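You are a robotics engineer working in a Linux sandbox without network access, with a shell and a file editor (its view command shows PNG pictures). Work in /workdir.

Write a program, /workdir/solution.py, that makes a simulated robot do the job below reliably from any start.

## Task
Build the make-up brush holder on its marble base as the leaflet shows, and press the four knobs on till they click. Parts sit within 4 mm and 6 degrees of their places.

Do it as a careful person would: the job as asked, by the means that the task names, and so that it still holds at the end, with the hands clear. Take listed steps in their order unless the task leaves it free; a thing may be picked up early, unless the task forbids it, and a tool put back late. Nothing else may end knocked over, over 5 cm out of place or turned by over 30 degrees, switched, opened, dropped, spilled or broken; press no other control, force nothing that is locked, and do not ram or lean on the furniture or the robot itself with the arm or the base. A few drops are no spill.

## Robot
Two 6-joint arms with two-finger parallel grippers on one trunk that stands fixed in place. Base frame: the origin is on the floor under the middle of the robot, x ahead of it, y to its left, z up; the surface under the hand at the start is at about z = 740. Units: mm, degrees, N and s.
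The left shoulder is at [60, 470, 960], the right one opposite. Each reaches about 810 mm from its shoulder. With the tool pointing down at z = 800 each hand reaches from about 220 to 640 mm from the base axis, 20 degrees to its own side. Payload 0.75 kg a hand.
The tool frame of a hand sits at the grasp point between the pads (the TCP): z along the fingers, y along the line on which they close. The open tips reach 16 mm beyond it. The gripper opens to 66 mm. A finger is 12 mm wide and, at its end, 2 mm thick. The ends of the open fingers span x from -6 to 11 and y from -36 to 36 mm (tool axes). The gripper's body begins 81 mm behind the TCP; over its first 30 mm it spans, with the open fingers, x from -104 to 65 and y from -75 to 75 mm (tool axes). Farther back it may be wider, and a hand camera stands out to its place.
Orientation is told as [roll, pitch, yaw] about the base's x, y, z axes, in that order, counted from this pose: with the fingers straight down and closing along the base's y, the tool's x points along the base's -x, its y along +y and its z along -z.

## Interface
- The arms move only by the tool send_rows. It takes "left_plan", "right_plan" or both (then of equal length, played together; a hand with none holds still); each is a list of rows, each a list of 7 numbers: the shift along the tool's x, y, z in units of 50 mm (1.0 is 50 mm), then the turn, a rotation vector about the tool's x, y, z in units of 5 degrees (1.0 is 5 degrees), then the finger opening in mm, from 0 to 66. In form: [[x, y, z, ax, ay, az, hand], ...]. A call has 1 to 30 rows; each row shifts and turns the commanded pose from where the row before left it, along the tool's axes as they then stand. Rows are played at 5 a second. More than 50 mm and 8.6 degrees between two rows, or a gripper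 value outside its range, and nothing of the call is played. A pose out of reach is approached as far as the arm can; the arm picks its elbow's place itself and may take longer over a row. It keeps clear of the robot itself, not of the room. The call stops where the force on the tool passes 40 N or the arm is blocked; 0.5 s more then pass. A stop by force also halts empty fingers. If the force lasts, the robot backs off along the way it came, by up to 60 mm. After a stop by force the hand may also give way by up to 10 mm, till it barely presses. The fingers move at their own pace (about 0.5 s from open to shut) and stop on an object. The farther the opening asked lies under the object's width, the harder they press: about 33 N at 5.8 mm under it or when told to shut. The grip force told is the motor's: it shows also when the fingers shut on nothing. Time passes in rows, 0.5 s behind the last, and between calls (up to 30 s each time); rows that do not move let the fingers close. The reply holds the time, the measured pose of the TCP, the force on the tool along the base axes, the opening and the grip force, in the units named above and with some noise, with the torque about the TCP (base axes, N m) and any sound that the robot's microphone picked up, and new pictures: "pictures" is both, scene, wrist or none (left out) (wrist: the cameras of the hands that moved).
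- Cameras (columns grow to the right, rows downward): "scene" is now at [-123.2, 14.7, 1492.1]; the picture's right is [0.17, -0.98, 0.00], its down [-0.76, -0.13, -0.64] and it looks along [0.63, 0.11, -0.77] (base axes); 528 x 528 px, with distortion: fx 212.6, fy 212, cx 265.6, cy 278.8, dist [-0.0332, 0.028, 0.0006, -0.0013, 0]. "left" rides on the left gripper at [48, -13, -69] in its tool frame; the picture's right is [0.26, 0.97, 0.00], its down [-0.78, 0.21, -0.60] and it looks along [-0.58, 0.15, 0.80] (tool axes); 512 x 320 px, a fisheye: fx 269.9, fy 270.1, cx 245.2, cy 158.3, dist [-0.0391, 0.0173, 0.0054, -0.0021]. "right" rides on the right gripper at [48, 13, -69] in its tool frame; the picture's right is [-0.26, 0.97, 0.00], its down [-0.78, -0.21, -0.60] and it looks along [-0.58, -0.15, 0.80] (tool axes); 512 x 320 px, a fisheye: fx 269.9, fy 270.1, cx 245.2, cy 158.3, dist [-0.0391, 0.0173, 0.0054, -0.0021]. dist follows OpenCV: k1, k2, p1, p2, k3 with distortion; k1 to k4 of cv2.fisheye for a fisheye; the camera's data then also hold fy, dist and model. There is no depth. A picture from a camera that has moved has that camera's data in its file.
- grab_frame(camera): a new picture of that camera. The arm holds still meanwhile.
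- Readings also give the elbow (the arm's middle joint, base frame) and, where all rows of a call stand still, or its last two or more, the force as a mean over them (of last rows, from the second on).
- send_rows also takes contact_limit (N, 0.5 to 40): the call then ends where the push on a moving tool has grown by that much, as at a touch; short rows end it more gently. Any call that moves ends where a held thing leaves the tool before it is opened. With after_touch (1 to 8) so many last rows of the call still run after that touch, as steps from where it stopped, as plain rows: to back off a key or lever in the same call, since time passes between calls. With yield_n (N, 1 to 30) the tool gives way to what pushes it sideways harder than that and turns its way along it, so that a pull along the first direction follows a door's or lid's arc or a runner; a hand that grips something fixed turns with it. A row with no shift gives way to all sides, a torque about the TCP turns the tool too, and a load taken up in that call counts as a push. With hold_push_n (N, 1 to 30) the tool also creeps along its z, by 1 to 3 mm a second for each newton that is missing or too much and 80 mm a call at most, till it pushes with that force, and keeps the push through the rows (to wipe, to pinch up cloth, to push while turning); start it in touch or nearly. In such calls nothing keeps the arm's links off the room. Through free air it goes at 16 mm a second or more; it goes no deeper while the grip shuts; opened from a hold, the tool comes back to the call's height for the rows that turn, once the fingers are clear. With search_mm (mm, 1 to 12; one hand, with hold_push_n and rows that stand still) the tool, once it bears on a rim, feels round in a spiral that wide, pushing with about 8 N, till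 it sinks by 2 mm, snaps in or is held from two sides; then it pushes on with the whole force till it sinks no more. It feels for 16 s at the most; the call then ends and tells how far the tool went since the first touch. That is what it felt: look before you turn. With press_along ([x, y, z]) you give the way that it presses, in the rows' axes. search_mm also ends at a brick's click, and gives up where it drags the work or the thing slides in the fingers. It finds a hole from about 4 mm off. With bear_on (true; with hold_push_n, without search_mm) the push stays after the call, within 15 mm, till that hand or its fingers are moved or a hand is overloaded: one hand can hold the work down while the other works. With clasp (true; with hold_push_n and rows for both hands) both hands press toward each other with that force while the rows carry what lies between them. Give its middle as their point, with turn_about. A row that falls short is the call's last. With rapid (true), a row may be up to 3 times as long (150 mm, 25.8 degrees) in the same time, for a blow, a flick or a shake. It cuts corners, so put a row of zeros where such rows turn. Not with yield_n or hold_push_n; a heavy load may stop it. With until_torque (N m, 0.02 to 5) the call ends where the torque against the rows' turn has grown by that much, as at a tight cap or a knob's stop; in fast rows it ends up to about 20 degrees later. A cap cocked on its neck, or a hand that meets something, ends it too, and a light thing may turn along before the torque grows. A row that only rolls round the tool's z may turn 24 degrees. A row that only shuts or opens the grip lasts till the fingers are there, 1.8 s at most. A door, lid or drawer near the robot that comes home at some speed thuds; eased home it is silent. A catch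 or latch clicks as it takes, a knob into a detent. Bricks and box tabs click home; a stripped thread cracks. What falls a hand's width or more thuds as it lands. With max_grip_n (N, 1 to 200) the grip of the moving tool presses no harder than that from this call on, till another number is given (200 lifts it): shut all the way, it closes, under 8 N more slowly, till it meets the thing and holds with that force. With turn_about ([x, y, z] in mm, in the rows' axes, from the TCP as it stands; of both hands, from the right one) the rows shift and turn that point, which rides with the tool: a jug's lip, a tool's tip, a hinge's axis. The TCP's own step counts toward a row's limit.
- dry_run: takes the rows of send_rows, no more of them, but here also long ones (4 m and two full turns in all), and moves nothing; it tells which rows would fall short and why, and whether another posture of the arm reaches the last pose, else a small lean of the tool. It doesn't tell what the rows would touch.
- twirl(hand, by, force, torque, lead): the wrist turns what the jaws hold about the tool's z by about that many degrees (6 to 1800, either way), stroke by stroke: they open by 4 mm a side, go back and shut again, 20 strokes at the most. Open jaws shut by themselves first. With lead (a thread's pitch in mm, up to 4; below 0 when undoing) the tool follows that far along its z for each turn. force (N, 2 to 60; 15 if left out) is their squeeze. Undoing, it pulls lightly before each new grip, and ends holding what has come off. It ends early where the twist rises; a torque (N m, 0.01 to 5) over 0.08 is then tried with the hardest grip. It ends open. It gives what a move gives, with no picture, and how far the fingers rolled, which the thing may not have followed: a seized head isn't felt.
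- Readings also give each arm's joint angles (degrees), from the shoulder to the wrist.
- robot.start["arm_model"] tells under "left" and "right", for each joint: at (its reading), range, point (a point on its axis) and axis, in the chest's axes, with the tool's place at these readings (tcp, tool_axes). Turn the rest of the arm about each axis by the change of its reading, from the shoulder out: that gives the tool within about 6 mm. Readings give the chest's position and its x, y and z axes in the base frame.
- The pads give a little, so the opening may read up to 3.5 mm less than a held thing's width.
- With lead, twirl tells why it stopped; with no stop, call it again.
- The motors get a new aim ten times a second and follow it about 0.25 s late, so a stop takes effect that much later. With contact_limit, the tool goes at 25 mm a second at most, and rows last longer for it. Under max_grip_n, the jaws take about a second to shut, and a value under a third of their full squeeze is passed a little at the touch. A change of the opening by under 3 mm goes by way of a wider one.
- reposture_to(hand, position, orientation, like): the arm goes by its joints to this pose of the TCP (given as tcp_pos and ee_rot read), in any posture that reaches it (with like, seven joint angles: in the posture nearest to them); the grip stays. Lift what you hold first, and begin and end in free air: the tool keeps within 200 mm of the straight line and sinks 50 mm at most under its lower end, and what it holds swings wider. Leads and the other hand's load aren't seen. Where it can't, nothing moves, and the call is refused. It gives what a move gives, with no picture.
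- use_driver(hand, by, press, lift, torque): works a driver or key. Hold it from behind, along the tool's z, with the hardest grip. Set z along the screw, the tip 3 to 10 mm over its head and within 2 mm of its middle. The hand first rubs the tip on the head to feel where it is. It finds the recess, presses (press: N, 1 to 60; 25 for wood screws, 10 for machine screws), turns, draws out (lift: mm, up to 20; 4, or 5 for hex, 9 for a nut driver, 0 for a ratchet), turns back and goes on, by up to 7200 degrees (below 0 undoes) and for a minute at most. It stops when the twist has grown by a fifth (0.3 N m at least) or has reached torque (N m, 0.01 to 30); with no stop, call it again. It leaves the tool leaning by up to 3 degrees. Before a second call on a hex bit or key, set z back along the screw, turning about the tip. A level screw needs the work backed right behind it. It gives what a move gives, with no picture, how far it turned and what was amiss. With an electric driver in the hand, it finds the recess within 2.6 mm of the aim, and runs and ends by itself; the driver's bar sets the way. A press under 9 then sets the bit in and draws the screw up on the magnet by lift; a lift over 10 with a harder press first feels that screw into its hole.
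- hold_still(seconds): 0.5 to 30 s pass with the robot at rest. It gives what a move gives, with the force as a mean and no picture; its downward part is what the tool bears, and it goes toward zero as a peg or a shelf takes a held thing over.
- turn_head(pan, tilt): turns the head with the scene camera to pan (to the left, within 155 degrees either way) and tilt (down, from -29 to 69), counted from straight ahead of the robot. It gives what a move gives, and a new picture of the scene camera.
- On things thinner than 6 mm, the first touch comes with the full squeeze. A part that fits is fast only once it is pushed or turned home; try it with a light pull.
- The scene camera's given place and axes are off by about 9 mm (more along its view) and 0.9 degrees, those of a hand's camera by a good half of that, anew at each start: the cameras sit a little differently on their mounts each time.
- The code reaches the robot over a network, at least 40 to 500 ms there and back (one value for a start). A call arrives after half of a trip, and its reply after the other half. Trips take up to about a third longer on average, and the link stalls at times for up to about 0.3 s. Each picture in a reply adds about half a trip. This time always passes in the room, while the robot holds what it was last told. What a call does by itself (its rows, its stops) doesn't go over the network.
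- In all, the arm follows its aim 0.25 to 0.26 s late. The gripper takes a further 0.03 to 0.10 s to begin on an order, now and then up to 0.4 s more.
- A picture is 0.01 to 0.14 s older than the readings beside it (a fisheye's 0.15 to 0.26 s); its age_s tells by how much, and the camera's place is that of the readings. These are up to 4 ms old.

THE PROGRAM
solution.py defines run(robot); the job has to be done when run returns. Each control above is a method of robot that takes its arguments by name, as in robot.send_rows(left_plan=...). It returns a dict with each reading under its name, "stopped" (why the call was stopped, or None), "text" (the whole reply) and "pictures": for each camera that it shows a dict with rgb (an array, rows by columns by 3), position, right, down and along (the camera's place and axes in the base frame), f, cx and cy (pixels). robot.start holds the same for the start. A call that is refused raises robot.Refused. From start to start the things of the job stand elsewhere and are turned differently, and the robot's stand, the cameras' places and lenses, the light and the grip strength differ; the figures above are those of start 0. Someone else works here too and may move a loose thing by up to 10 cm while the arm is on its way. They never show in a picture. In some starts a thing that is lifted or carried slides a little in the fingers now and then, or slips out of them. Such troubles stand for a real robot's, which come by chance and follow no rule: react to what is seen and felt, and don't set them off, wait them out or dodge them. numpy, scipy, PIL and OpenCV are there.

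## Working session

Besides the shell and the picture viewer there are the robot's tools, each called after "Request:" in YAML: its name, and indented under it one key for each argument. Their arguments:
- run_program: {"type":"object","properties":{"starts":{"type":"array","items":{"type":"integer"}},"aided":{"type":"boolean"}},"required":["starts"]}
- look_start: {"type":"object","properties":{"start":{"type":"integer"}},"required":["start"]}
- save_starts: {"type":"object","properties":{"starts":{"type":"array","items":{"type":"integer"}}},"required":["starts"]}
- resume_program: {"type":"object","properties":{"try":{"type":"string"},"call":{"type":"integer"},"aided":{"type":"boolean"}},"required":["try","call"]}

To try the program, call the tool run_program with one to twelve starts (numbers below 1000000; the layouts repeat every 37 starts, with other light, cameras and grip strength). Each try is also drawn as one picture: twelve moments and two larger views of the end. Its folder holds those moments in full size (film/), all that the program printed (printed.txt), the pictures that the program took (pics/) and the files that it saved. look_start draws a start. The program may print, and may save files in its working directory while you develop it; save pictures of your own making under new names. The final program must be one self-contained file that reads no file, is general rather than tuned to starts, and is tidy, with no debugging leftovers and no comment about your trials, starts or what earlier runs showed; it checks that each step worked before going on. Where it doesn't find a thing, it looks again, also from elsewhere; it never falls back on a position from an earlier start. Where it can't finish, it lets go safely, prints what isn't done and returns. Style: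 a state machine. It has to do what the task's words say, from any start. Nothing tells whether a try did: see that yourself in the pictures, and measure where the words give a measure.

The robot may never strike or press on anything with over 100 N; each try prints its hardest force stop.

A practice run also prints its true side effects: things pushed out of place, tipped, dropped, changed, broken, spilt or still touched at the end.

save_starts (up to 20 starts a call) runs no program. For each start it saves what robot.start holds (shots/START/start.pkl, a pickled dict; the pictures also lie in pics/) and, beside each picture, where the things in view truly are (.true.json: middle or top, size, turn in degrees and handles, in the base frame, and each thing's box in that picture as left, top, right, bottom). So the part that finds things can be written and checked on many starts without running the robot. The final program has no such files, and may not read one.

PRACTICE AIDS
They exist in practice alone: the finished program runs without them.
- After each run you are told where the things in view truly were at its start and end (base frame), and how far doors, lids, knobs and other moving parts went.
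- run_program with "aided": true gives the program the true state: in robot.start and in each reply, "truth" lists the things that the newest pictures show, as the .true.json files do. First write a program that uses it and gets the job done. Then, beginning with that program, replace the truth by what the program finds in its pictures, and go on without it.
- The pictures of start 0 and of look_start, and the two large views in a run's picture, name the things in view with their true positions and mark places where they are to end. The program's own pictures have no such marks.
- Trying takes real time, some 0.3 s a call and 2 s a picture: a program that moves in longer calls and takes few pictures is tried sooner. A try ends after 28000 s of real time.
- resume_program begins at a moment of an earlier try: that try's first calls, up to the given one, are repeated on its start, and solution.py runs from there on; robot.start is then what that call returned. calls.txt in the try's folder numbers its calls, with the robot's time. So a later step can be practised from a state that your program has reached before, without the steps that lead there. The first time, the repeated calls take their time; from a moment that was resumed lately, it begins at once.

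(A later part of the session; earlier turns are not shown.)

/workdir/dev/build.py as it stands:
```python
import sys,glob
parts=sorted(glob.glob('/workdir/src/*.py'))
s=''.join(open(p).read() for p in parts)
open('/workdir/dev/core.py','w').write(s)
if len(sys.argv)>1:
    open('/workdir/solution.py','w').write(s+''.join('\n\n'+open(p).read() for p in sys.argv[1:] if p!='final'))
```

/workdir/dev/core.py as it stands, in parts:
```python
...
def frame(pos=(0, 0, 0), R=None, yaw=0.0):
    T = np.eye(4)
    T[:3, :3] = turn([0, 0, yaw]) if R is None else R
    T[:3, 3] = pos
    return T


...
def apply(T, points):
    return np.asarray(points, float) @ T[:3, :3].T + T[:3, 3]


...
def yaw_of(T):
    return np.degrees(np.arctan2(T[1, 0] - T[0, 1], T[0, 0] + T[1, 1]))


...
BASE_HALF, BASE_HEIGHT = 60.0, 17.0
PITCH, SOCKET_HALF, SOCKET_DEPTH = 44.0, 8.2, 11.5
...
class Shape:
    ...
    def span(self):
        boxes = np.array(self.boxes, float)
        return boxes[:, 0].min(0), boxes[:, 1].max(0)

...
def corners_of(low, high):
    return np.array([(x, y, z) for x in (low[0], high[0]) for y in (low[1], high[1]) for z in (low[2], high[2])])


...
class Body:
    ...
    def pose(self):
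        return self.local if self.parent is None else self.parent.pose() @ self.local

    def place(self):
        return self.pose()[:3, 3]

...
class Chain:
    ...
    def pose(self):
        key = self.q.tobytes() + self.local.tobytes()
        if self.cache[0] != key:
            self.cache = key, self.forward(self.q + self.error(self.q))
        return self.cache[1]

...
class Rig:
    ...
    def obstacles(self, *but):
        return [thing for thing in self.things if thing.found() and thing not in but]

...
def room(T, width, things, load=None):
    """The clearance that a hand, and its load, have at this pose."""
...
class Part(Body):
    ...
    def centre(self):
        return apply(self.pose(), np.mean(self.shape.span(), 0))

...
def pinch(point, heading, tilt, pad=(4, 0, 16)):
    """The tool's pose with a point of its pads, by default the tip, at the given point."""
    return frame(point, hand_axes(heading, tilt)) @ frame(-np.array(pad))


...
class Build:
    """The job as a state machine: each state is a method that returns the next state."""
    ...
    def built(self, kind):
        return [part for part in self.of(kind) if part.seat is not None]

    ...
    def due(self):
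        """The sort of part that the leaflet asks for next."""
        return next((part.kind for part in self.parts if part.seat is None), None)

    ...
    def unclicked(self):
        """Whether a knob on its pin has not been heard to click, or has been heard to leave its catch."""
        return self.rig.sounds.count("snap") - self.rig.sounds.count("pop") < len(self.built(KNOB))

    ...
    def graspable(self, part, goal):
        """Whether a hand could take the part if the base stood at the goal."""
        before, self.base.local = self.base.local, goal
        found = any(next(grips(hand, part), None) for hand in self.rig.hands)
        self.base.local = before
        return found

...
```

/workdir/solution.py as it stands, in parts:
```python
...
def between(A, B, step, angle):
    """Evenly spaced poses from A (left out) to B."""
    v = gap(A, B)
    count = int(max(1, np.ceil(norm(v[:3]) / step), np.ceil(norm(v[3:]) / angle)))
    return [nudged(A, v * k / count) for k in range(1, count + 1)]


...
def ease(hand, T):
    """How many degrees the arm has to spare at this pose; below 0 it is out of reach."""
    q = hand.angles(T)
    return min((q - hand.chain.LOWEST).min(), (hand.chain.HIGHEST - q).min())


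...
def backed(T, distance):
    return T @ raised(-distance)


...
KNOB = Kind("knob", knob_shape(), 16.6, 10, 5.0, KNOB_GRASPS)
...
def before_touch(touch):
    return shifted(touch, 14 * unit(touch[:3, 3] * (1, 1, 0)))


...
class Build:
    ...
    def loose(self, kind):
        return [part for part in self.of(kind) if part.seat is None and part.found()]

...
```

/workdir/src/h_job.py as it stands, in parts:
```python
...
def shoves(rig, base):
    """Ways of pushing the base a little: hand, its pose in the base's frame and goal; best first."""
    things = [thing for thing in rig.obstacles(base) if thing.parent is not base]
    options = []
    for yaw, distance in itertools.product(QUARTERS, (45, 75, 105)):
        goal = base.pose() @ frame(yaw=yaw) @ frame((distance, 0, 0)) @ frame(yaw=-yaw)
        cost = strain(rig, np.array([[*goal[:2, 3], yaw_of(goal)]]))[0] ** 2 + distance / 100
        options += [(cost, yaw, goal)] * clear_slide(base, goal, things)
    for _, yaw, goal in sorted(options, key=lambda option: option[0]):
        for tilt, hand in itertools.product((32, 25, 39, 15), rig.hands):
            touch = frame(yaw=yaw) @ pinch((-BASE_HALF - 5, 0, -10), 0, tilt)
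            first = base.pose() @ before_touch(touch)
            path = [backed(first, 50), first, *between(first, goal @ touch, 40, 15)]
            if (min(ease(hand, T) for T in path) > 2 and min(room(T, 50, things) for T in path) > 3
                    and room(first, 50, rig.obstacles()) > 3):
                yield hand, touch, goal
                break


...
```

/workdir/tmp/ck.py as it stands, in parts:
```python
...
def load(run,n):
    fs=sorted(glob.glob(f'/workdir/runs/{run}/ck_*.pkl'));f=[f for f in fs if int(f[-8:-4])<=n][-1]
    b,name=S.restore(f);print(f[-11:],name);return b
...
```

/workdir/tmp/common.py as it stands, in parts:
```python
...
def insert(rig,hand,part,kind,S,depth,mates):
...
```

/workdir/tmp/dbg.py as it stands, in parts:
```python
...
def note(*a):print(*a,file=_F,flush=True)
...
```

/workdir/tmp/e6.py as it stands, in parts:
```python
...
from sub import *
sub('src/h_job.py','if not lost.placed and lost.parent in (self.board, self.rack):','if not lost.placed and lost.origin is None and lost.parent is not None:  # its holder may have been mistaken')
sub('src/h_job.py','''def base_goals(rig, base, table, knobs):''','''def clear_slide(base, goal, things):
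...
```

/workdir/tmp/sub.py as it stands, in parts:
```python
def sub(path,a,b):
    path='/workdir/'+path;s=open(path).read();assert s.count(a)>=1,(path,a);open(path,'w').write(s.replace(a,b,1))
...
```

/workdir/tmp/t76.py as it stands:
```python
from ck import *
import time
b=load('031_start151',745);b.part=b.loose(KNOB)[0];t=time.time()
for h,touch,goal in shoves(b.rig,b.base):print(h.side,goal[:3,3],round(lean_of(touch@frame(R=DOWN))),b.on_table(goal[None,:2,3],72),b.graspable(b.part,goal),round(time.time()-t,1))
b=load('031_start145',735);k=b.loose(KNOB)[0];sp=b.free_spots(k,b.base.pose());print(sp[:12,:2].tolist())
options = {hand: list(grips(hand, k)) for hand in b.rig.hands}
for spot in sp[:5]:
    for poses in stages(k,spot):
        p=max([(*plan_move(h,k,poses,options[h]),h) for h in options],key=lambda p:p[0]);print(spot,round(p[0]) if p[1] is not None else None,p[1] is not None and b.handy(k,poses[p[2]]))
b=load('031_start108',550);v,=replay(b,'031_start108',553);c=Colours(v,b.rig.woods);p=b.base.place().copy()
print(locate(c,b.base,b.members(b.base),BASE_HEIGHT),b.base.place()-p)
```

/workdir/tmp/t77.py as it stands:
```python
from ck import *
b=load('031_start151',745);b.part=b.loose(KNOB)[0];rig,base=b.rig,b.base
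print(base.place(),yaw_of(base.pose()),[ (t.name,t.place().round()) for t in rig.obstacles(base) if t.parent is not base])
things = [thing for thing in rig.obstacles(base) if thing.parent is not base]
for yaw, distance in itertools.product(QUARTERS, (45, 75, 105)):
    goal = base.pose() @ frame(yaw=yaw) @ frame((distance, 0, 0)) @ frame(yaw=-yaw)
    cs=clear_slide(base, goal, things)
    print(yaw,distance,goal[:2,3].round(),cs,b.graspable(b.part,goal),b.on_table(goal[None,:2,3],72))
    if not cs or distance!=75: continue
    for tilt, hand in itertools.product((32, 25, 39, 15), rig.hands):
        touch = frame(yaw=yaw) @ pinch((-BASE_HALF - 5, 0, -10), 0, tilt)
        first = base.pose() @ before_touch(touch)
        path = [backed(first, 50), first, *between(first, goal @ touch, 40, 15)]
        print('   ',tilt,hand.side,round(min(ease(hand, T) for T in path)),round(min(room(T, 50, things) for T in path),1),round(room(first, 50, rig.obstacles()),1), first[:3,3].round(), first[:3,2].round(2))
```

```bash
cd /workdir; cat src/f_parts.py; grep -n "deck" src/*.py; grep -n "DECK" -A2 src/b_shapes.py
```

```text
# ---------------------------------------------------------------- the parts and how they are held

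QUARTERS = (0, 90, 180, 270)
TILTS = (0, 15, 25, 32, 39, 46)
STEEP_TILTS = (-75, -60, -53, 46, 53, 60, 75, 90)  # for parts that lie on their sides
FLAT_TILTS = (-135, -120, -105, -90, 105, 120, 135)  # for those that can only be moved to a better place
POST_TOP = POST_BODY - SOCKET_DEPTH
PIN_LENGTH = POST_HEIGHT - POST_BODY
KNOB_DOUBT = np.array([4, 4, 0.6, 0, 0, 8])


class Kind:
    """A sort of part.

    width is what the fingers read on it, entry the length of its way into the seat and slack how
    high it may stand there; need is the share of its edges that must show.
    Grasps are pairs of a cost and the tool's pose in the part's frame.
    """

    def __init__(self, name, shape, width, entry, slack, grasps):
        self.name, self.shape, self.width, self.entry, self.slack = name, shape, width, entry, slack
        self.opening, self.need = 22.0 if width < 5 else 32.0, 0.3 if shape.faint > 0.07 else 0.24
        self.grasps = sorted(grasps, key=lambda option: option[0])


class Part(Body):
    def __init__(self, rig, kind):
        super().__init__(rig.belief, kind.name, kind.shape)
        self.kind, self.seat, self.origin, self.studies = kind, None, None, 0
        rig.things.append(self)

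    def centre(self):
        return apply(self.pose(), np.mean(self.shape.span(), 0))

    def go_back(self):
        """Is taken to be where it was picked up."""
        self.put(*self.origin, [0.6, 0.6, 0.3, 1.0, 1.0, 1.0])


def pinch(point, heading, tilt, pad=(4, 0, 16)):
    """The tool's pose with a point of its pads, by default the tip, at the given point."""
    return frame(point, hand_axes(heading, tilt)) @ frame(-np.array(pad))


def plate_grasps(height, offset):
    return [(0.2 * abs(tilt), frame(yaw=yaw) @ pinch((-offset, 0, height - 19), 0, tilt))
            for yaw in (0, 180) for tilt in (0, -12, 12, -24, 24)]


DIVIDER_GRASPS = plate_grasps(80, 19)
POST_GRASPS = [(0.15 * (tilt + z - 70), pinch((0, 0, z), yaw, tilt, (3, 0, 7)))
               for yaw in QUARTERS for tilt in TILTS for z in (60, 70, 82)]
POST_GRASPS += [(0.2 * abs(tilt) + 2, pinch((0, 0, z), yaw, tilt, (3, 0, 11.5)))
                for yaw in QUARTERS for tilt in STEEP_TILTS + FLAT_TILTS for z in (52, 66, 80)]
FRAME_GRASPS = [(0.15 * tilt, frame(yaw=yaw) @ pinch((0, 45.5 * side, -3), 0, tilt, (5, 0, 16)))
                for yaw in QUARTERS for side in (-1, 1) for tilt in TILTS]
KNOB_GRASPS = [(0.15 * tilt, pinch((0, 0, 3.5 + tilt / 30), yaw, tilt, (3, 0, 15)))
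               for yaw in range(0, 360, 20) for tilt in TILTS]
KNOB_GRASPS += [(0.2 * abs(tilt) + 2, pinch((0, 0, 7.7), yaw, tilt, (3, 0, 12.5)))
                for yaw in range(0, 360, 20) for tilt in STEEP_TILTS + FLAT_TILTS]
KNOB_GRASPS += [(28, frame((0, 0, 8.5), hand_axes(yaw, 90) @ turn([0, 0, roll])) @ frame((-3, 0, -12.5)))
                for yaw in range(0, 360, 10) for roll in (-90, 90)]
BASE_GRASPS = [(0.3 * tilt, frame(yaw=yaw) @ pinch((56.1, y, -6), heading, tilt))
               for yaw in QUARTERS for y in (-PITCH, PITCH) for heading in (-90, 90) for tilt in (0, 12, 24)]

BASE = Kind("marble base", base_shape(), 7.4, 0, 0, BASE_GRASPS)
WHITE = Kind("white divider", plate_shape(DIVIDER_SIZE, OFF_WHITE, GREY, (40, 80), 0.05), 2.0, 4, 2.3, DIVIDER_GRASPS)
TEAL = Kind("teal divider", plate_shape(DIVIDER_SIZE, OFF_TEAL, GREEN, (0, 40)), 2.0, 80, 2.3, DIVIDER_GRASPS)
POST = Kind("post", post_shape(), 15.2, SOCKET_DEPTH, 4.0, POST_GRASPS)
PANE = Kind("pink pane", plate_shape(PANE_SIZE, OFF_PINK, PINK), 2.0, 100, 4.0, plate_grasps(83, 18))
FRAME = Kind("top frame", frame_shape(), 16.4, PIN_LENGTH, 3.5, FRAME_GRASPS)
KNOB = Kind("knob", knob_shape(), 16.6, 10, 5.0, KNOB_GRASPS)
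PLATES = (WHITE, TEAL, PANE)


def lying(part, floor, heading):
    """The pose of a post or knob that lies with its middle over a point of the floor, its head along heading."""
    half = KNOB_RADIUS if part.kind is KNOB else POST_HALF
    return frame(floor + half * UP, yaw=heading) @ frame(R=turn([0, 90, 0])) @ frame(-np.mean(part.shape.span(), 0))


def grips(hand, part):
    """The grasps with which the hand can take the part: cost, degrees to spare, clearance and grasp."""
    things = hand.rig.obstacles(part)
    for cost, grasp in part.kind.grasps:
        G = part.pose() @ grasp
        if G[2, 2] < -0.5 and abs(G[2, 1]) < 0.6:
            spare = min(ease(hand, G), ease(hand, shifted(G, 60 * UP)) + 5, 18)
            free = spare > 0 and min(6, *(room(backed(G, back), part.kind.opening, things) for back in (0, 25, 50)))
            if spare > 0 and free > -0.5:
                yield cost + 15 * abs(G[2, 1]), spare, free, grasp


def plan_move(hand, part, seats, options=None):
    """The best score, grasp and number of a seat (a world pose) for taking the part to one of the seats."""
    kind, things, best = part.kind, hand.rig.obstacles(part), (-np.inf, None, None)
    for cost, spare, free, grasp in grips(hand, part) if options is None else options:
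        if lean_of(part.pose()) < 5 and 17 - cost < best[0]:
            break
        for index, seat in enumerate(seats if 0.6 * spare + free - cost > best[0] else []):
            X = seat @ grasp
            both = min(spare, ease(hand, X), ease(hand, shifted(X, (kind.entry + 12) * UP)) + 3)
            score = 0.6 * both - cost - abs(hand.angles(X)[5]) / 60
            if both > 0 and score + free > best[0]:
                least = min(free, room(X, kind.width + 10, things))
                if kind is KNOB:  # pressing it takes room over the deck
                    least = min(least, clearance(apply(X, BODY_CLOUD), [hand.rig.deck]) - 12 * (X[2, 3] > 820))
                if least > -0.5 and score + least > best[0]:
                    best = score + least, grasp, index
    return best


def stages(part, spot):
    """The ways in which the part can be left on a spot of the table, each as a list of like poses."""
    if part.kind is KNOB:
        yield [frame(spot, yaw=yaw) for yaw in range(0, 360, 40)]
    if part.kind is POST or part.kind is KNOB and lean_of(part.pose()) > 45:
        for heading in range(0, 360, 30):
            yield [lying(part, spot, heading) @ frame(yaw=yaw) for yaw in QUARTERS]
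    if part.kind is FRAME:
        yield [frame(spot, yaw=yaw) for yaw in range(0, 360, 30)]


def sight(hand, part, doubt):
    """Checks with the hand's camera that the part is still there, and finds just where."""
    view, = hand.rig.look(hand)
    colours = Colours(view, hand.rig.woods)
    if part.kind is KNOB:
        return sight_knob(colours, part)
    guesses = [guess(part, k * np.array([1, 1, 0.3, 0.5, 0.5, 0.6]), frame(part.centre())) for k in (doubt, 4)]
    if not confirm([view], part, guesses, need=0.64 if part.kind is BASE else 0.3) or colours.shows(part) is False:
        raise Gone(part)


def sight_knob(colours, knob):
    """One picture may cast doubt on how a knob rests, but the less so the more often it has been studied."""
    guesses = [guess(knob, KNOB_DOUBT, frame(knob.centre()))] + (knob_guesses(knob) if knob.studies < 2 else [])
    number = confirm([colours.view], knob, guesses, enough=0.72, bias=0.15 * knob.studies - 0.05)
    if not number:
        raise Gone(knob)
    if number > 1 or not knob.studies and colours.shows(knob) is False:
        raise Unclear("the knob may lie on its side")


def knob_guesses(knob):
    """Guesses that a knob stands, or lies in one of the directions in which it is not thought to."""
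    middle, now = knob.centre(), knob.pose()
    floor = middle - (8.0 if lean_of(now) < 45 else KNOB_RADIUS) * UP
    poses = [frame(floor)] + [lying(knob, floor, heading) for heading in range(0, 360, 30)]
    return [guess(knob, KNOB_DOUBT, frame(middle), inverse(now) @ T) for T in poses if T[:3, 2] @ now[:3, 2] < 0.9]


def reach_for(hand, part, grasp, opening, near):
    """Brings the open fingers round the part, with a look from afar and one from near."""
    make_way(hand, part.pose() @ grasp, backed(part.pose() @ grasp, 60))
    hand.opening = opening + 14
    travel(hand, backed(part.pose() @ grasp, 60))
    sight(hand, part, 1.0)
    hand.opening = opening
    hand.glide(backed(part.pose() @ grasp, near))
    sight(hand, part, 0.3)
    hand.settle(backed(part.pose() @ grasp, near), slack=(near / 15, 2.5))
    hand.glide(part.pose() @ grasp, step=near / 4)


def close_on(hand, part):
    hand.grip(0, 3)
    if not hand.holds(part.kind):
        raise Trouble(f"the fingers missed the {part.name}")
    hand.load = part


def pick(hand, part, grasp):
    """Takes the part and lifts it clear."""
    reach_for(hand, part, grasp, part.kind.opening, 28)
    hand.settle(part.pose() @ grasp, slack=(1.2, 1.5), tries=2)
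    close_on(hand, part)
    offset = twist_of(inverse(hand.pose()) @ part.pose() @ grasp) * (1, 0, 1, 0, part.kind is not KNOB, 0)
    part.origin = part.parent, part.local
    part.put(hand.tool, twist(offset) @ inverse(grasp), np.zeros(6))
    part.loosen([0.8, 0.25, 0.8, 0.6, 1.5, 0.6], about=hand.pose())
    start = hand.pose()
    hand.play([hand.angles(shifted(start, z * UP)) for z in (3, 7, 12, 18, 26, 36, 45)], free=False)


def set_down(hand, T):
    """Lowers the load to a pose and leaves it there."""
    part = hand.load
    above = shifted(T, 25 * UP) @ inverse(part.local)
    make_way(hand, above, T @ inverse(part.local))
    travel(hand, above)
    hand.settle(above)
    hand.glide(shifted(T, -2.5 * UP) @ inverse(part.local), step=4, free=False)
    part.put(None, shifted(T, (part.place() - T[:3, 3]) * (1, 1, 0)), np.zeros(6))
    part.loosen([2, 2, 0.5, 0.1, 0.1, 1], frame(part.place()))
    let_go(hand)
src/d_hand.py:152:        self.deck = self.add("deck", DECK)
src/d_hand.py:153:        self.deck.put(None, np.eye(4), np.zeros(6))
src/f_parts.py:108:                if kind is KNOB:  # pressing it takes room over the deck
src/f_parts.py:109:                    least = min(least, clearance(apply(X, BODY_CLOUD), [hand.rig.deck]) - 12 * (X[2, 3] > 820))
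245:DECK = block_shape(((-300, -620, 800), (188, 620, 835)))  # the plate that the arms stand on
246-RACK = block_shape(((-75, -27, 0), (75, 223, 10)), ((-31, -17, 0), (-17, 217, 29)), ((17, -17, 0), (31, 217, 29)))
247-BOARD = block_shape(((-172, -125, 0), (28, 125, 9)), ((-15, -112, 0), (15, 112, 22)),
```

```bash
cd /workdir/tmp; sed -i 's/if not cs or distance!=75: continue/if yaw!=270 or distance!=45: continue/; s/(32, 25, 39, 15)/(46,39,32, 25, 15)/' t77.py; python t77.py | tail -13; python - <<'E'
from ck import *
b=load('031_start151',745);rig=b.rig
print(BASE_HALF,PITCH,BASE_HEIGHT,yaw_of(b.rack.pose()),yaw_of(b.board.pose()))
for t in (b.rack,b.board): print(apply(t.pose(), corners_of(*t.shape.span()))[:,:2].round().tolist()[::2])
E
```

```text
270 45 [392.  93.] True True [ True]
    46 left -23 -4.4 -4.3 [378. -39. 761.] [ 0.1  0.7 -0.7]
    46 right 10 -4.4 -4.3 [378. -39. 761.] [ 0.1  0.7 -0.7]
    39 left -23 -0.7 -0.7 [378. -37. 762.] [ 0.1  0.6 -0.8]
    39 right 9 -0.7 -0.7 [378. -37. 762.] [ 0.1  0.6 -0.8]
    32 left -23 0.4 0.4 [378. -35. 762.] [ 0.1  0.5 -0.8]
    32 right 11 0.4 0.4 [378. -35. 762.] [ 0.1  0.5 -0.8]
    25 left -23 1.5 1.5 [378. -33. 763.] [ 0.1  0.4 -0.9]
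    25 right 16 1.5 1.5 [378. -33. 763.] [ 0.1  0.4 -0.9]
    15 left -23 1.9 1.2 [379. -30. 763.] [ 0.   0.3 -1. ]
    15 right 14 1.9 1.2 [379. -30. 763.] [ 0.   0.3 -1. ]
270 75 [396. 123.] False True [ True]
270 105 [399. 153.] False True [ True]
ck_0745.pkl recover
60.0 44.0 17.0 1.9314701447086466 -0.4491524891056437
[[365.0, 171.0], [357.0, 421.0], [515.0, 176.0], [507.0, 426.0]]
[[360.0, -289.0], [362.0, -39.0], [560.0, -291.0], [562.0, -41.0]]
```

```bash
cd /workdir; python - <<'E'
import sys;sys.path.insert(0,'tmp')
from sub import *
sub('src/h_job.py','''    things = [thing for thing in rig.obstacles(base) if thing.parent is not base]
    options = []
''','''    fitted = [thing for thing in rig.obstacles() if thing.parent is base]
    things, options = [thing for thing in rig.obstacles(base) if thing not in fitted], []
''')
sub('src/h_job.py','''itertools.product((32, 25, 39, 15), rig.hands):
            touch = frame(yaw=yaw) @ pinch((-BASE_HALF - 5, 0, -10), 0, tilt)''','''itertools.product((32, 39, 25, 46), rig.hands):
            touch = frame(yaw=yaw) @ pinch((-BASE_HALF - 5, 0, -8), 0, tilt)''')
sub('src/h_job.py','''for T in path) > 3
                    and room(first, 50, rig.obstacles()) > 3):''','''for T in path) > 1
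                    and room(base.pose() @ touch, 50, fitted) > 1):''')
E
python dev/build.py tmp/dbg.py >/dev/null; cd tmp; head -3 t76.py > t78.py; cat >> t78.py <<'E'
base=b.base;fitted = [thing for thing in b.rig.obstacles() if thing.parent is base]
for tilt in (15,25,32,39,46):print(tilt,room(base.pose()@pinch((-BASE_HALF - 5, 0, -8), 0, tilt),50,fitted))
E
python t78.py
```

```text
ck_0745.pkl recover
15 -0.7924781594166461
25 4.857389855387958
32 7.162767158707462
39 9.591771511208208
46 8.148000910720725
```

```bash
cd /workdir; cat src/d_hand.py
```

```text
# ---------------------------------------------------------------- the arms

class Trouble(Exception):
    """A step did not work."""


class Gone(Trouble):
    """A thing does not show where it should."""

    def __init__(self, thing):
        super().__init__(f"the {thing.name} is not where it should be")
        self.thing = thing


class Unclear(Trouble):
    """A knob does not look as it should; it may lie on its side."""


def between(A, B, step, angle):
    """Evenly spaced poses from A (left out) to B."""
    v = gap(A, B)
    count = int(max(1, np.ceil(norm(v[:3]) / step), np.ceil(norm(v[3:]) / angle)))
    return [nudged(A, v * k / count) for k in range(1, count + 1)]


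class Hand:
    """One arm: its estimated true pose, and moves that allow for its sag and friction."""

    MOUNTS = {"left": frame([48, -13, -69], turn([-31.14, -23.97, 72.46])),
              "right": frame([48, 13, -69], turn([-25.67, -33.36, 100.8]))}
    MOUNT_SIGMAS = [2.7, 2.7, 7.0, 0.3, 0.35, 0.3]
    PLAY = [0.45, 0.45, 0.5, 0.12, 0.12, 0.08]
    STIFFNESS = np.array([50, 265, 227, 10, 37, 10]) * RAD

    def __init__(self, rig, side):
        self.rig, self.side, self.sign = rig, side, 1 if side == "left" else -1
        shoulder = np.array(rig.robot.start["chest position"]) + (60, 470 * self.sign, 0)
        self.chain = Chain(rig.belief, shoulder)
        self.tool, self.camera = Body(rig.belief, "tool"), Body(rig.belief, "camera")
        self.tool.put(self.chain, np.eye(4), self.PLAY)
        self.camera.put(self.tool, self.MOUNTS[side], self.MOUNT_SIGMAS)
        self.reading = self.aim = read_pose(rig.robot.start, side)
        self.opening, self.load, self.fell_short, self.calibrated = 66.0, None, False, False
        self.read(rig.robot.start)

    def read(self, reply):
        reading = read_pose(reply, self.side)
        moved = gap(self.reading, reading)
        self.tool.fade(np.exp(-norm(moved[:3]) / 150 - norm(moved[3:]) / 30 - 0.002), self.PLAY)
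        self.reading, self.chain.q = reading, self.chain.solve(reading)
        self.width = reply[self.side + "_width"]

    def pose(self):
        return self.tool.pose()

    def angles(self, T):
        """What the joints read when the tool truly stands at T."""
        q = self.chain.solve(T @ inverse(self.tool.local))
        return q - self.chain.error(q)

    def aim_for(self, q, step, push):
        """The command that brings the joints, by the given step, to q and pushes there with a force."""
        loads = self.chain.loads(q)
        sag = np.array([0, 0.15 * loads[0], 0.1 * loads[1], 0, 0, 0])
        friction = np.array([0.08, 0.11 * abs(loads[0]), 0.45, 0.12, 0.15, 0.18])
        torque = push @ self.chain.jacobian(q, self.chain.forward(q)[:3, 3])[:3] / RAD / 1000
        strain = torque / self.STIFFNESS
        return self.chain.forward(q - sag + np.tanh((step + strain) / 0.08) * friction + strain)

    def rows_to(self, aim):
        rows = []
        for T in between(self.aim, aim, 45.0, 8.0):
            v = gap(self.aim, T).reshape(2, 3) @ self.aim[:3, :3]
            rows.append([*(v[0] / 50).tolist(), *(v[1] / 5).tolist(), float(self.opening)])
            self.aim = T
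        return rows

    def send(self, rows, **options):
        for first in range(0, len(rows), 30):
            plan = {self.side + "_plan": rows[first:first + 30]}
            reply = self.rig.call("send_rows", pictures="none", **plan, **options)
            if reply["stopped"]:
                self.aim = self.reading
                raise Trouble(f"the {self.side} arm was stopped: {reply['stopped']}")
            self.fell_short |= "out of reach" in reply["text"]
            if self.load and not self.holds(self.load.kind):
                raise Trouble(f"the {self.load.name} slipped")

    def holds(self, kind):
        return abs(self.width - kind.width) < (1.2 if kind.width < 5 else 2.5)

    def rows_for(self, angles, push):
        rows, last = [], self.chain.q
        for q, force in zip(angles, np.broadcast_to(push, (len(angles), 3))):
            rows += self.rows_to(self.aim_for(q, q - last, force))
            last = q
        return rows

    def can_play(self, angles):
        """Asks the robot whether the way is clear of its own body."""
        aim = self.aim
        rows = self.rows_for(angles[::-1][::1 + len(angles) // 14][::-1], np.zeros(3))
        self.aim = aim
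        return "every row is in reach" in self.rig.robot.dry_run(**{self.side + "_plan": rows[:30]})["text"]

    def play(self, angles, push=(0, 0, 0), free=True):
        """Takes the joints through the given readings, one a row; in free air it learns from the miss."""
        self.fell_short = False
        self.send(self.rows_for(angles, push))
        miss = self.chain.q - angles[-1]
        if self.fell_short:
            self.aim = self.aim_for(self.chain.q, np.zeros(6), np.asarray(push))
        elif free:
            gain = np.clip(abs(miss).max() / 1.5, 0.35, 0.9)
            self.aim = self.chain.forward(self.chain.solve(self.aim) + gain * miss)

    def glide(self, *poses, step=15.0, **options):
        """Moves in straight lines through true poses."""
        path = [self.pose()]
        for T in poses:
            path += between(path[-1], T, step, step / 3)
        self.play([self.angles(T) for T in path[1:]], **options)

    def settle(self, goal, tip=(0, 0, 0), slack=(0.7, 1.5), tries=6):
        """Corrects until a point of the tool is at its place, sideways and in height."""
        for _ in range(tries):
            miss = apply(goal, tip) - apply(self.pose(), tip)
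            if norm(miss[:2]) < slack[0] and abs(miss[2]) < slack[1] and norm(gap(self.pose(), goal)[3:]) < 0.7:
                return
            self.glide(goal)

    def grip(self, opening, rows=2):
        self.opening = opening
        self.send([[0.0] * 6 + [float(opening)]] * rows)

    def jump(self, T):
        """Goes to a pose in free air by the robot's own planner, which also fixes the command."""
        angles = Rotation.from_matrix(T[:3, :3] @ DOWN).as_euler("xyz", degrees=True)
        self.rig.call("reposture_to", hand=self.side, position=T[:3, 3].tolist(), orientation=angles.tolist())
        self.aim = T


class Rig:
    """The robot with its cameras, and the things that it knows of."""

    def __init__(self, robot):
        self.robot, self.belief, self.things, self.sounds, self.woods = robot, Belief(), [], "", {}
        self.left, self.right = self.hands = Hand(self, "left"), Hand(self, "right")
        self.stands = [Body(self.belief, "stand") for _ in range(3)]
        self.deck = self.add("deck", DECK)
        self.deck.put(None, np.eye(4), np.zeros(6))

    def call(self, name, **arguments):
        reply = getattr(self.robot, name)(**arguments)
        for hand in self.hands:
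            hand.read(reply)
        self.sounds += f" {reply.get('heard') or ''}"
        return reply

    def other(self, hand):
        return self.right if hand is self.left else self.left

    def add(self, name, shape):
        self.things.append(Body(self.belief, name, shape))
        return self.things[-1]

    def obstacles(self, *but):
        return [thing for thing in self.things if thing.found() and thing not in but]

    def hulls(self, viewer=None, fingers=True):
        hulls = []
        for hand in self.hands:
            own = hand is viewer
            pieces = list(BODY_HULLS[:3] if own else BODY_HULLS)
            pieces += finger_hulls(hand.width) if fingers or not own else []
            hulls += [apply(hand.pose(), piece) for piece in pieces]
        return hulls

    def pictures(self, *hands):
        plans = {hand.side + "_plan": [[0.0] * 6 + [float(hand.opening)]] for hand in hands}
        pictures = self.call("send_rows", pictures="wrist", **plans)["pictures"]
        return [pictures[hand.side] for hand in hands]

    def look(self, *hands):
        """The views from the hands' cameras, taken at rest."""
        pictures = self.pictures(*hands)
        return [View(pic, hand.camera, self.obstacles(), self.hulls(hand)) for hand, pic in zip(hands, pictures)]

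    def shoot(self, hand, stand):
        """The colours of a view whose camera stays behind on a stand when the hand moves on."""
        shot = Colours(self.look(hand)[0], self.woods)
        stand.put(hand.camera, np.eye(4), np.zeros(6))
        stand.join(None)
        shot.view.camera = stand
        return shot

    def calibrate(self, hand):
        """Finds how the camera sits on its mount from the outline of the fingers at three openings."""
        shots, results = [], []
        for opening in (34.0, 50.0, 66.0):
            hand.grip(opening, 3)
            view = View(*self.pictures(hand), hand.camera, [], self.hulls(hand, fingers=False))
            shots.append((view, fingers_shape(hand.width)))
        start = self.belief.save()
        for first, shift in itertools.product(range(len(shots)), (0, -9, 9)):
            self.belief.restore(start)
            hand.camera.local = hand.camera.local @ raised(shift)
            for view, hand.tool.shape in shots[first:] + shots[:first]:
                view.fit([hand.tool])
            results.append((np.mean([view.support for view, _ in shots]) - abs(shift) / 900, self.belief.save()))
        support, best = max(results, key=lambda result: result[0])
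        hand.calibrated = support > 0.72
        self.belief.restore(best if hand.calibrated else start)
        hand.camera.loosen([0.2, 0.2, 0.2, 0, 0, 0])
```

```bash
cd /workdir/tmp; cat > t77.py <<'E'
from ck import *
b=load('031_start151',745);b.part=b.loose(KNOB)[0];rig,base=b.rig,b.base
things = [thing for thing in rig.obstacles(base) if thing.parent is not base]
for yaw, distance in ((270,45),(180,75)):
    goal = base.pose() @ frame(yaw=yaw) @ frame((distance, 0, 0)) @ frame(yaw=-yaw)
    for tilt, hand in itertools.product((32, 25), [rig.right]):
        touch = frame(yaw=yaw) @ pinch((-BASE_HALF - 5, 0, -8), 0, tilt)
        first = base.pose() @ before_touch(touch)
        path = [backed(first, 50), first, *between(first, goal @ touch, 40, 15)]
        print('   ',tilt,hand.side,[round(ease(hand, T)) for T in path],[[(t.name,round(room(T, 50, [t]),1)) for t in things if room(T,50,[t])<4] for T in path])
E
python t77.py; grep -n "def shoves" -A20 ../solution.py | tail -12
```

```text
ck_0745.pkl recover
    32 right [14, 11, 12, 15] [[], [('board', np.float64(2.4))], [], []]
    25 right [20, 16, 19, 19] [[], [('board', np.float64(2.2))], [], []]
    32 right [15, 10, 9, 7, 5] [[('deck', np.float64(-11.9))], [('deck', np.float64(-7.7))], [], [], []]
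    25 right [16, 11, 9, 7, 4] [[('deck', np.float64(2.6))], [('deck', np.float64(1.4))], [], [], []]
2100-        for tilt, hand in itertools.product((32, 39, 25, 46), rig.hands):
2101-            touch = frame(yaw=yaw) @ pinch((-BASE_HALF - 5, 0, -8), 0, tilt)
2102-            first = base.pose() @ before_touch(touch)
2103-            path = [backed(first, 50), first, *between(first, goal @ touch, 40, 15)]
2104-            if (min(ease(hand, T) for T in path) > 2 and min(room(T, 50, things) for T in path) > 1
2105-                    and room(base.pose() @ touch, 50, fitted) > 1):
2106-                yield hand, touch, goal
2107-                break
2108-
2109-
2110-def before_touch(touch):
2111-    return shifted(touch, 14 * unit(touch[:3, 3] * (1, 1, 0)))
```

```bash
cd /workdir/tmp; head -4 t76.py > t78.py; python t78.py; cd ..; sed -n 283,310p src/h_job.py; cat tmp/dbg.py | head -120
```

```text
ck_0745.pkl recover
right [392.2  93.2 756.8] 32 [ True] True 0.5
left [432.   43.5 756.8] 25 [ True] True 0.5
left [461.8  40.2 756.7] 25 [ True] True 0.5
left [491.7  36.9 756.7] 25 [ True] True 0.5
            travel(hand, frame((x, y + aside, TABLE_Z + 280), hand_axes(heading + aside / 3, tilt)))
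            self.take_in(hand)
        if self.missing():
            self.misses = []
            raise Trouble("a part was not found")
        return self.place_base if self.shifts < 7 else self.fetch

    def place_base(self):
        """Slides the base to where both arms reach all of it, unless it stands well enough, and clears its place."""
        rig, base = self.rig, self.base
        goal, plan = base.pose(), None
        knobs = [knob for knob in self.loose(KNOB) if norm((knob.place() - base.place())[:2]) < 118]
        if strain(rig, np.array([[*base.place()[:2], yaw_of(goal)]]))[0] > 0.9:
            for better, in_way in itertools.islice(base_goals(rig, base, self.table, self.loose(KNOB)), 25):
                plan = plan_slide(rig, base, better)
                if plan:
                    goal, knobs = better, in_way
                    break
        if not plan and (not knobs or self.built(WHITE)):
            return self.fetch
        self.shifts += 1
        if knobs:
            self.restage(knobs[0], goal)
        else:
            self.slide_base(*plan, goal)
        return self.survey

    def slide_base(self, hand, grasp, goal):
import pickle,time,sys,types,io,os,traceback
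np.set_printoptions(precision=1,suppress=True,linewidth=200)
LOG=[];ROBOT=[None];CALL0=[0];DRY=[0];NV=[0]
_F=open('log.txt','w')
def note(*a):print(*a,file=_F,flush=True)
def ncall():return CALL0[0]+len(LOG)+DRY[0]
def now():return '[%d %.0fs]'%(ncall(),LOG[-1]['reply']['t'] if LOG else 0)
_call=Rig.call
def _logged(self,name,**a):
    r=_call(self,name,**a)
    LOG.append(dict(n=ncall()+1,name=name,args=a,reply={k:v for k,v in r.items() if k!='pictures'},aim={h.side:h.aim for h in self.hands},pose={h.side:h.pose() for h in self.hands}))
    if r.get('heard') or r['stopped']:note(now(),'HEARD',r.get('heard'),'STOP',r['stopped'])
    for h in self.hands:
        if h.load and r[h.side+'_gripper_force']<12:note(now(),'WEAK',h.load.name,r[h.side+'_gripper_force'],h.width,h.pose()[:3,3])
    return r
Rig.call=_logged
class _P(pickle.Pickler):
    def persistent_id(self,o):
        if o is ROBOT[0]:return 'robot'
        if isinstance(o,type) and o.__module__==__name__:return 'c:'+o.__name__
        if isinstance(o,Kind):return 'c:'+[k for k in('BASE','WHITE','TEAL','POST','PANE','FRAME','KNOB') if globals()[k] is o][0]
        if isinstance(o,BaseException):return 's:'+str(o)
class _U(pickle.Unpickler):
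    def persistent_load(self,i):return ROBOT[0] if i=='robot' else i[2:] if i[0]=='s' else globals()[i[2:]]
def checkpoint(obj,name):
    _P(open('ck_%04d.pkl'%ncall(),'wb')).dump((obj,name,ncall(),NV[0]))
def restore(path):
    obj,name,CALL0[0],NV[0]=_U(open(path,'rb')).load();return obj,name
_can=Hand.can_play
def _cp(self,a):
    DRY[0]+=1;ok=_can(self,a)
    if not ok:note('  dry run refused',self.side,self.chain.forward(a[-1])[:3,3])
    return ok
Hand.can_play=_cp
def variant(tag):
    os.makedirs('/tmp/var',exist_ok=True)
    for k in range(99):
        try:os.mkdir('/tmp/var/%s_%d'%(tag,k));return k
        except FileExistsError:pass
def draw(view,s=2):
    im=cv2.resize(view.pic['rgb'][...,::-1].copy(),None,fx=s,fy=s,interpolation=cv2.INTER_CUBIC)
    if view.fitted:
        uv,share,sl=view.edges(view.fitted);uv=uv[:,:2]
        for p,sh in zip(uv,share):cv2.circle(im,tuple(int(v) for v in ((p+.5)*s-.5)*16),10,(0,255,0) if sh>0.04 else (255,128,0),-1,cv2.LINE_AA,4)
    cv2.imwrite('v%03d.jpg'%view.nv,im[::-1,::-1])
_look=Rig.look
def _llook(self,*hands):
    vs=_look(self,*hands)
    for v,h in zip(vs,hands):v.nv=NV[0];NV[0]+=1;v.who=h.side[0];v.fitted=[];draw(v)
    return vs
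Rig.look=_llook
FITS=[];SEEN=[];CAL=[]
_fit=View.fit
def _lfit(self,bodies,*a,**k):
    ok=_fit(self,bodies,*a,**k)
    if bodies[0].name=='tool':CAL.append(self.support);return ok
    self.fitted+=[b for b in bodies if b not in self.fitted]
    FITS.append('%s%s%.2f/%d'%(self.who,':' if ok else '!',self.support,self.exposed));return ok
View.fit=_lfit
_confirm=confirm
def confirm(views,body,*a,**k):
    FITS.clear();r=_confirm(views,body,*a,**k)
    SEEN.append('%s %s %s;'%(body.name.split()[0][:5],{1:'',False:'ABSENT',None:'hid'}.get(r,'#%s'%r),' '.join(FITS[:45 if len(views)>2 else 6])));SEEN[0]=SEEN[0] if SEEN[0][0]=='v' else 'v%d '%views[0].nv+SEEN[0]
    for v in views:draw(v)
    return r
def flush():
    if SEEN:note('      ',*SEEN);SEEN.clear()
_locate=locate
def locate(c,body,*a,**k):
    FITS.clear();r=_locate(c,body,*a,**k);draw(c.view);flush();note('   locate v%d'%c.view.nv,body.name,r,*FITS,*((body.place(),round(yaw_of(body.pose()))) if r else ()));return r
def foff(f,p=(0,0,0)):return np.r_[apply(f.pose(),p)-p,turn_of(f.pose()[:3,:3])].round(1)
def logged(cls,name,after):
    old=getattr(cls,name)
    def new(self,*a,**k):
        r=old(self,*a,**k);flush();note(now(),name,*after(self,r,a));return r
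    setattr(cls,name,new)
def spread(b,o):
    A=adjoint(inverse(b.pose()))@(b.slope()-o.slope());return np.sqrt(np.maximum(np.diag(A@b.belief.cov@A.T),0))
for _n in('look','hover','press','trace'):logged(Fitter,_n,lambda f,r,a,n=_n:(foff(f),)+((spread(f.part,f.base)[:3],*[twist_of(inverse(m.seat)@m.local) for m in f.mates[:2]]) if n=='look' else ()))
logged(Rig,'calibrate',lambda r,_,a:(a[0].side,a[0].calibrated,(inverse(Hand.MOUNTS[a[0].side])@a[0].camera.local)[:3,3],sorted(np.reshape(CAL[-27:],(9,3)).mean(1).round(2).tolist())[::-2]))
logged(Build,'note_knobs',lambda b,r,a:[k.place()[:2].round() for k in b.loose(KNOB)])
logged(Build,'slide_base',lambda b,r,a:(a[0].side,'goal',a[2][:2,3],round(yaw_of(a[2]))))
logged(Build,'restage',lambda b,r,a:(a[0].name,a[0].place(),round(lean_of(a[0].pose()))))
logged(Build,'study',lambda b,r,a:(b.part.placed,b.part.centre(),'lean',round(lean_of(b.part.pose())),round(bearing(b.part.pose()[:3,2]))))
logged(Hunt,'find',lambda h,r,a:(h.part.name,r,h.part.centre(),h.part.pose()[:3,2].round(2).tolist()))
_pick=pick
def pick(hand,part,g):
    note(now(),'pick',part.name,hand.side,part.place(),'lean',round(lean_of(part.pose())),'tilt',round(lean_of(g@frame(R=DOWN))));_pick(hand,part,g);flush()
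def wrap_state(name):
    old=getattr(Build,name)
    def new(self):
        flush();note(now(),'==',name,*([self.fitter.kind.name,self.fitter.attempts] if name in('seat','release') else []))
        if name in('fetch','carry','recover','place_base','search'):checkpoint(self,name)
        try:r=old(self)
        except Exception as e:flush();note(now(),'TROUBLE',repr(e));raise
        if name=='check':flush();note('   left at',twist_of(inverse(self.part.seat)@self.part.local))
        return r
    setattr(Build,name,new)
for _n in STATES if 'STATES' in globals() else ('wake','survey','place_base','fetch','carry','seat','release','check','recover','search','study','press_again','shove','carry_on','change_view','give_up','finish','rescue'):
    if hasattr(Build,_n):wrap_state(_n)
RESUME=None
def run(robot):
    ROBOT[0]=robot
    try:
        if RESUME:
            b,name=restore(RESUME);b.wake=getattr(b,name)
            for h in b.rig.hands:h.read(robot.start)
        else:b=Build(robot)
        b.run()
    except Exception:flush();note(traceback.format_exc()[-900:]);print('CRASH')
    finally:pickle.dump(LOG,open('log.pkl','wb'));note(now(),'END cpu %.0f'%time.process_time())
```

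```bash
cd /workdir; cat > tmp/x_shove.py <<'E'
_fetch=Build.fetch
def _forced(self):
    if self.due() is KNOB and not getattr(self,'shoved',0) and len(self.built(KNOB))==1 and self.loose(KNOB) and not self.unclicked():
        self.shoved=1;self.part=self.loose(KNOB)[0];self.hand=None;self.last_seen=self.part.centre()
        if self.graspable(self.part,self.base.pose()):
            note('SABOTAGE: shove from',self.base.place(),yaw_of(self.base.pose()));return self.shove
    return _fetch(self)
Build.fetch=_forced
E
python tmp/lint.py; python dev/build.py tmp/dbg.py tmp/x_shove.py; rm -rf /tmp/src_032; cp -r src /tmp/src_032
```

```text
(no output)
```

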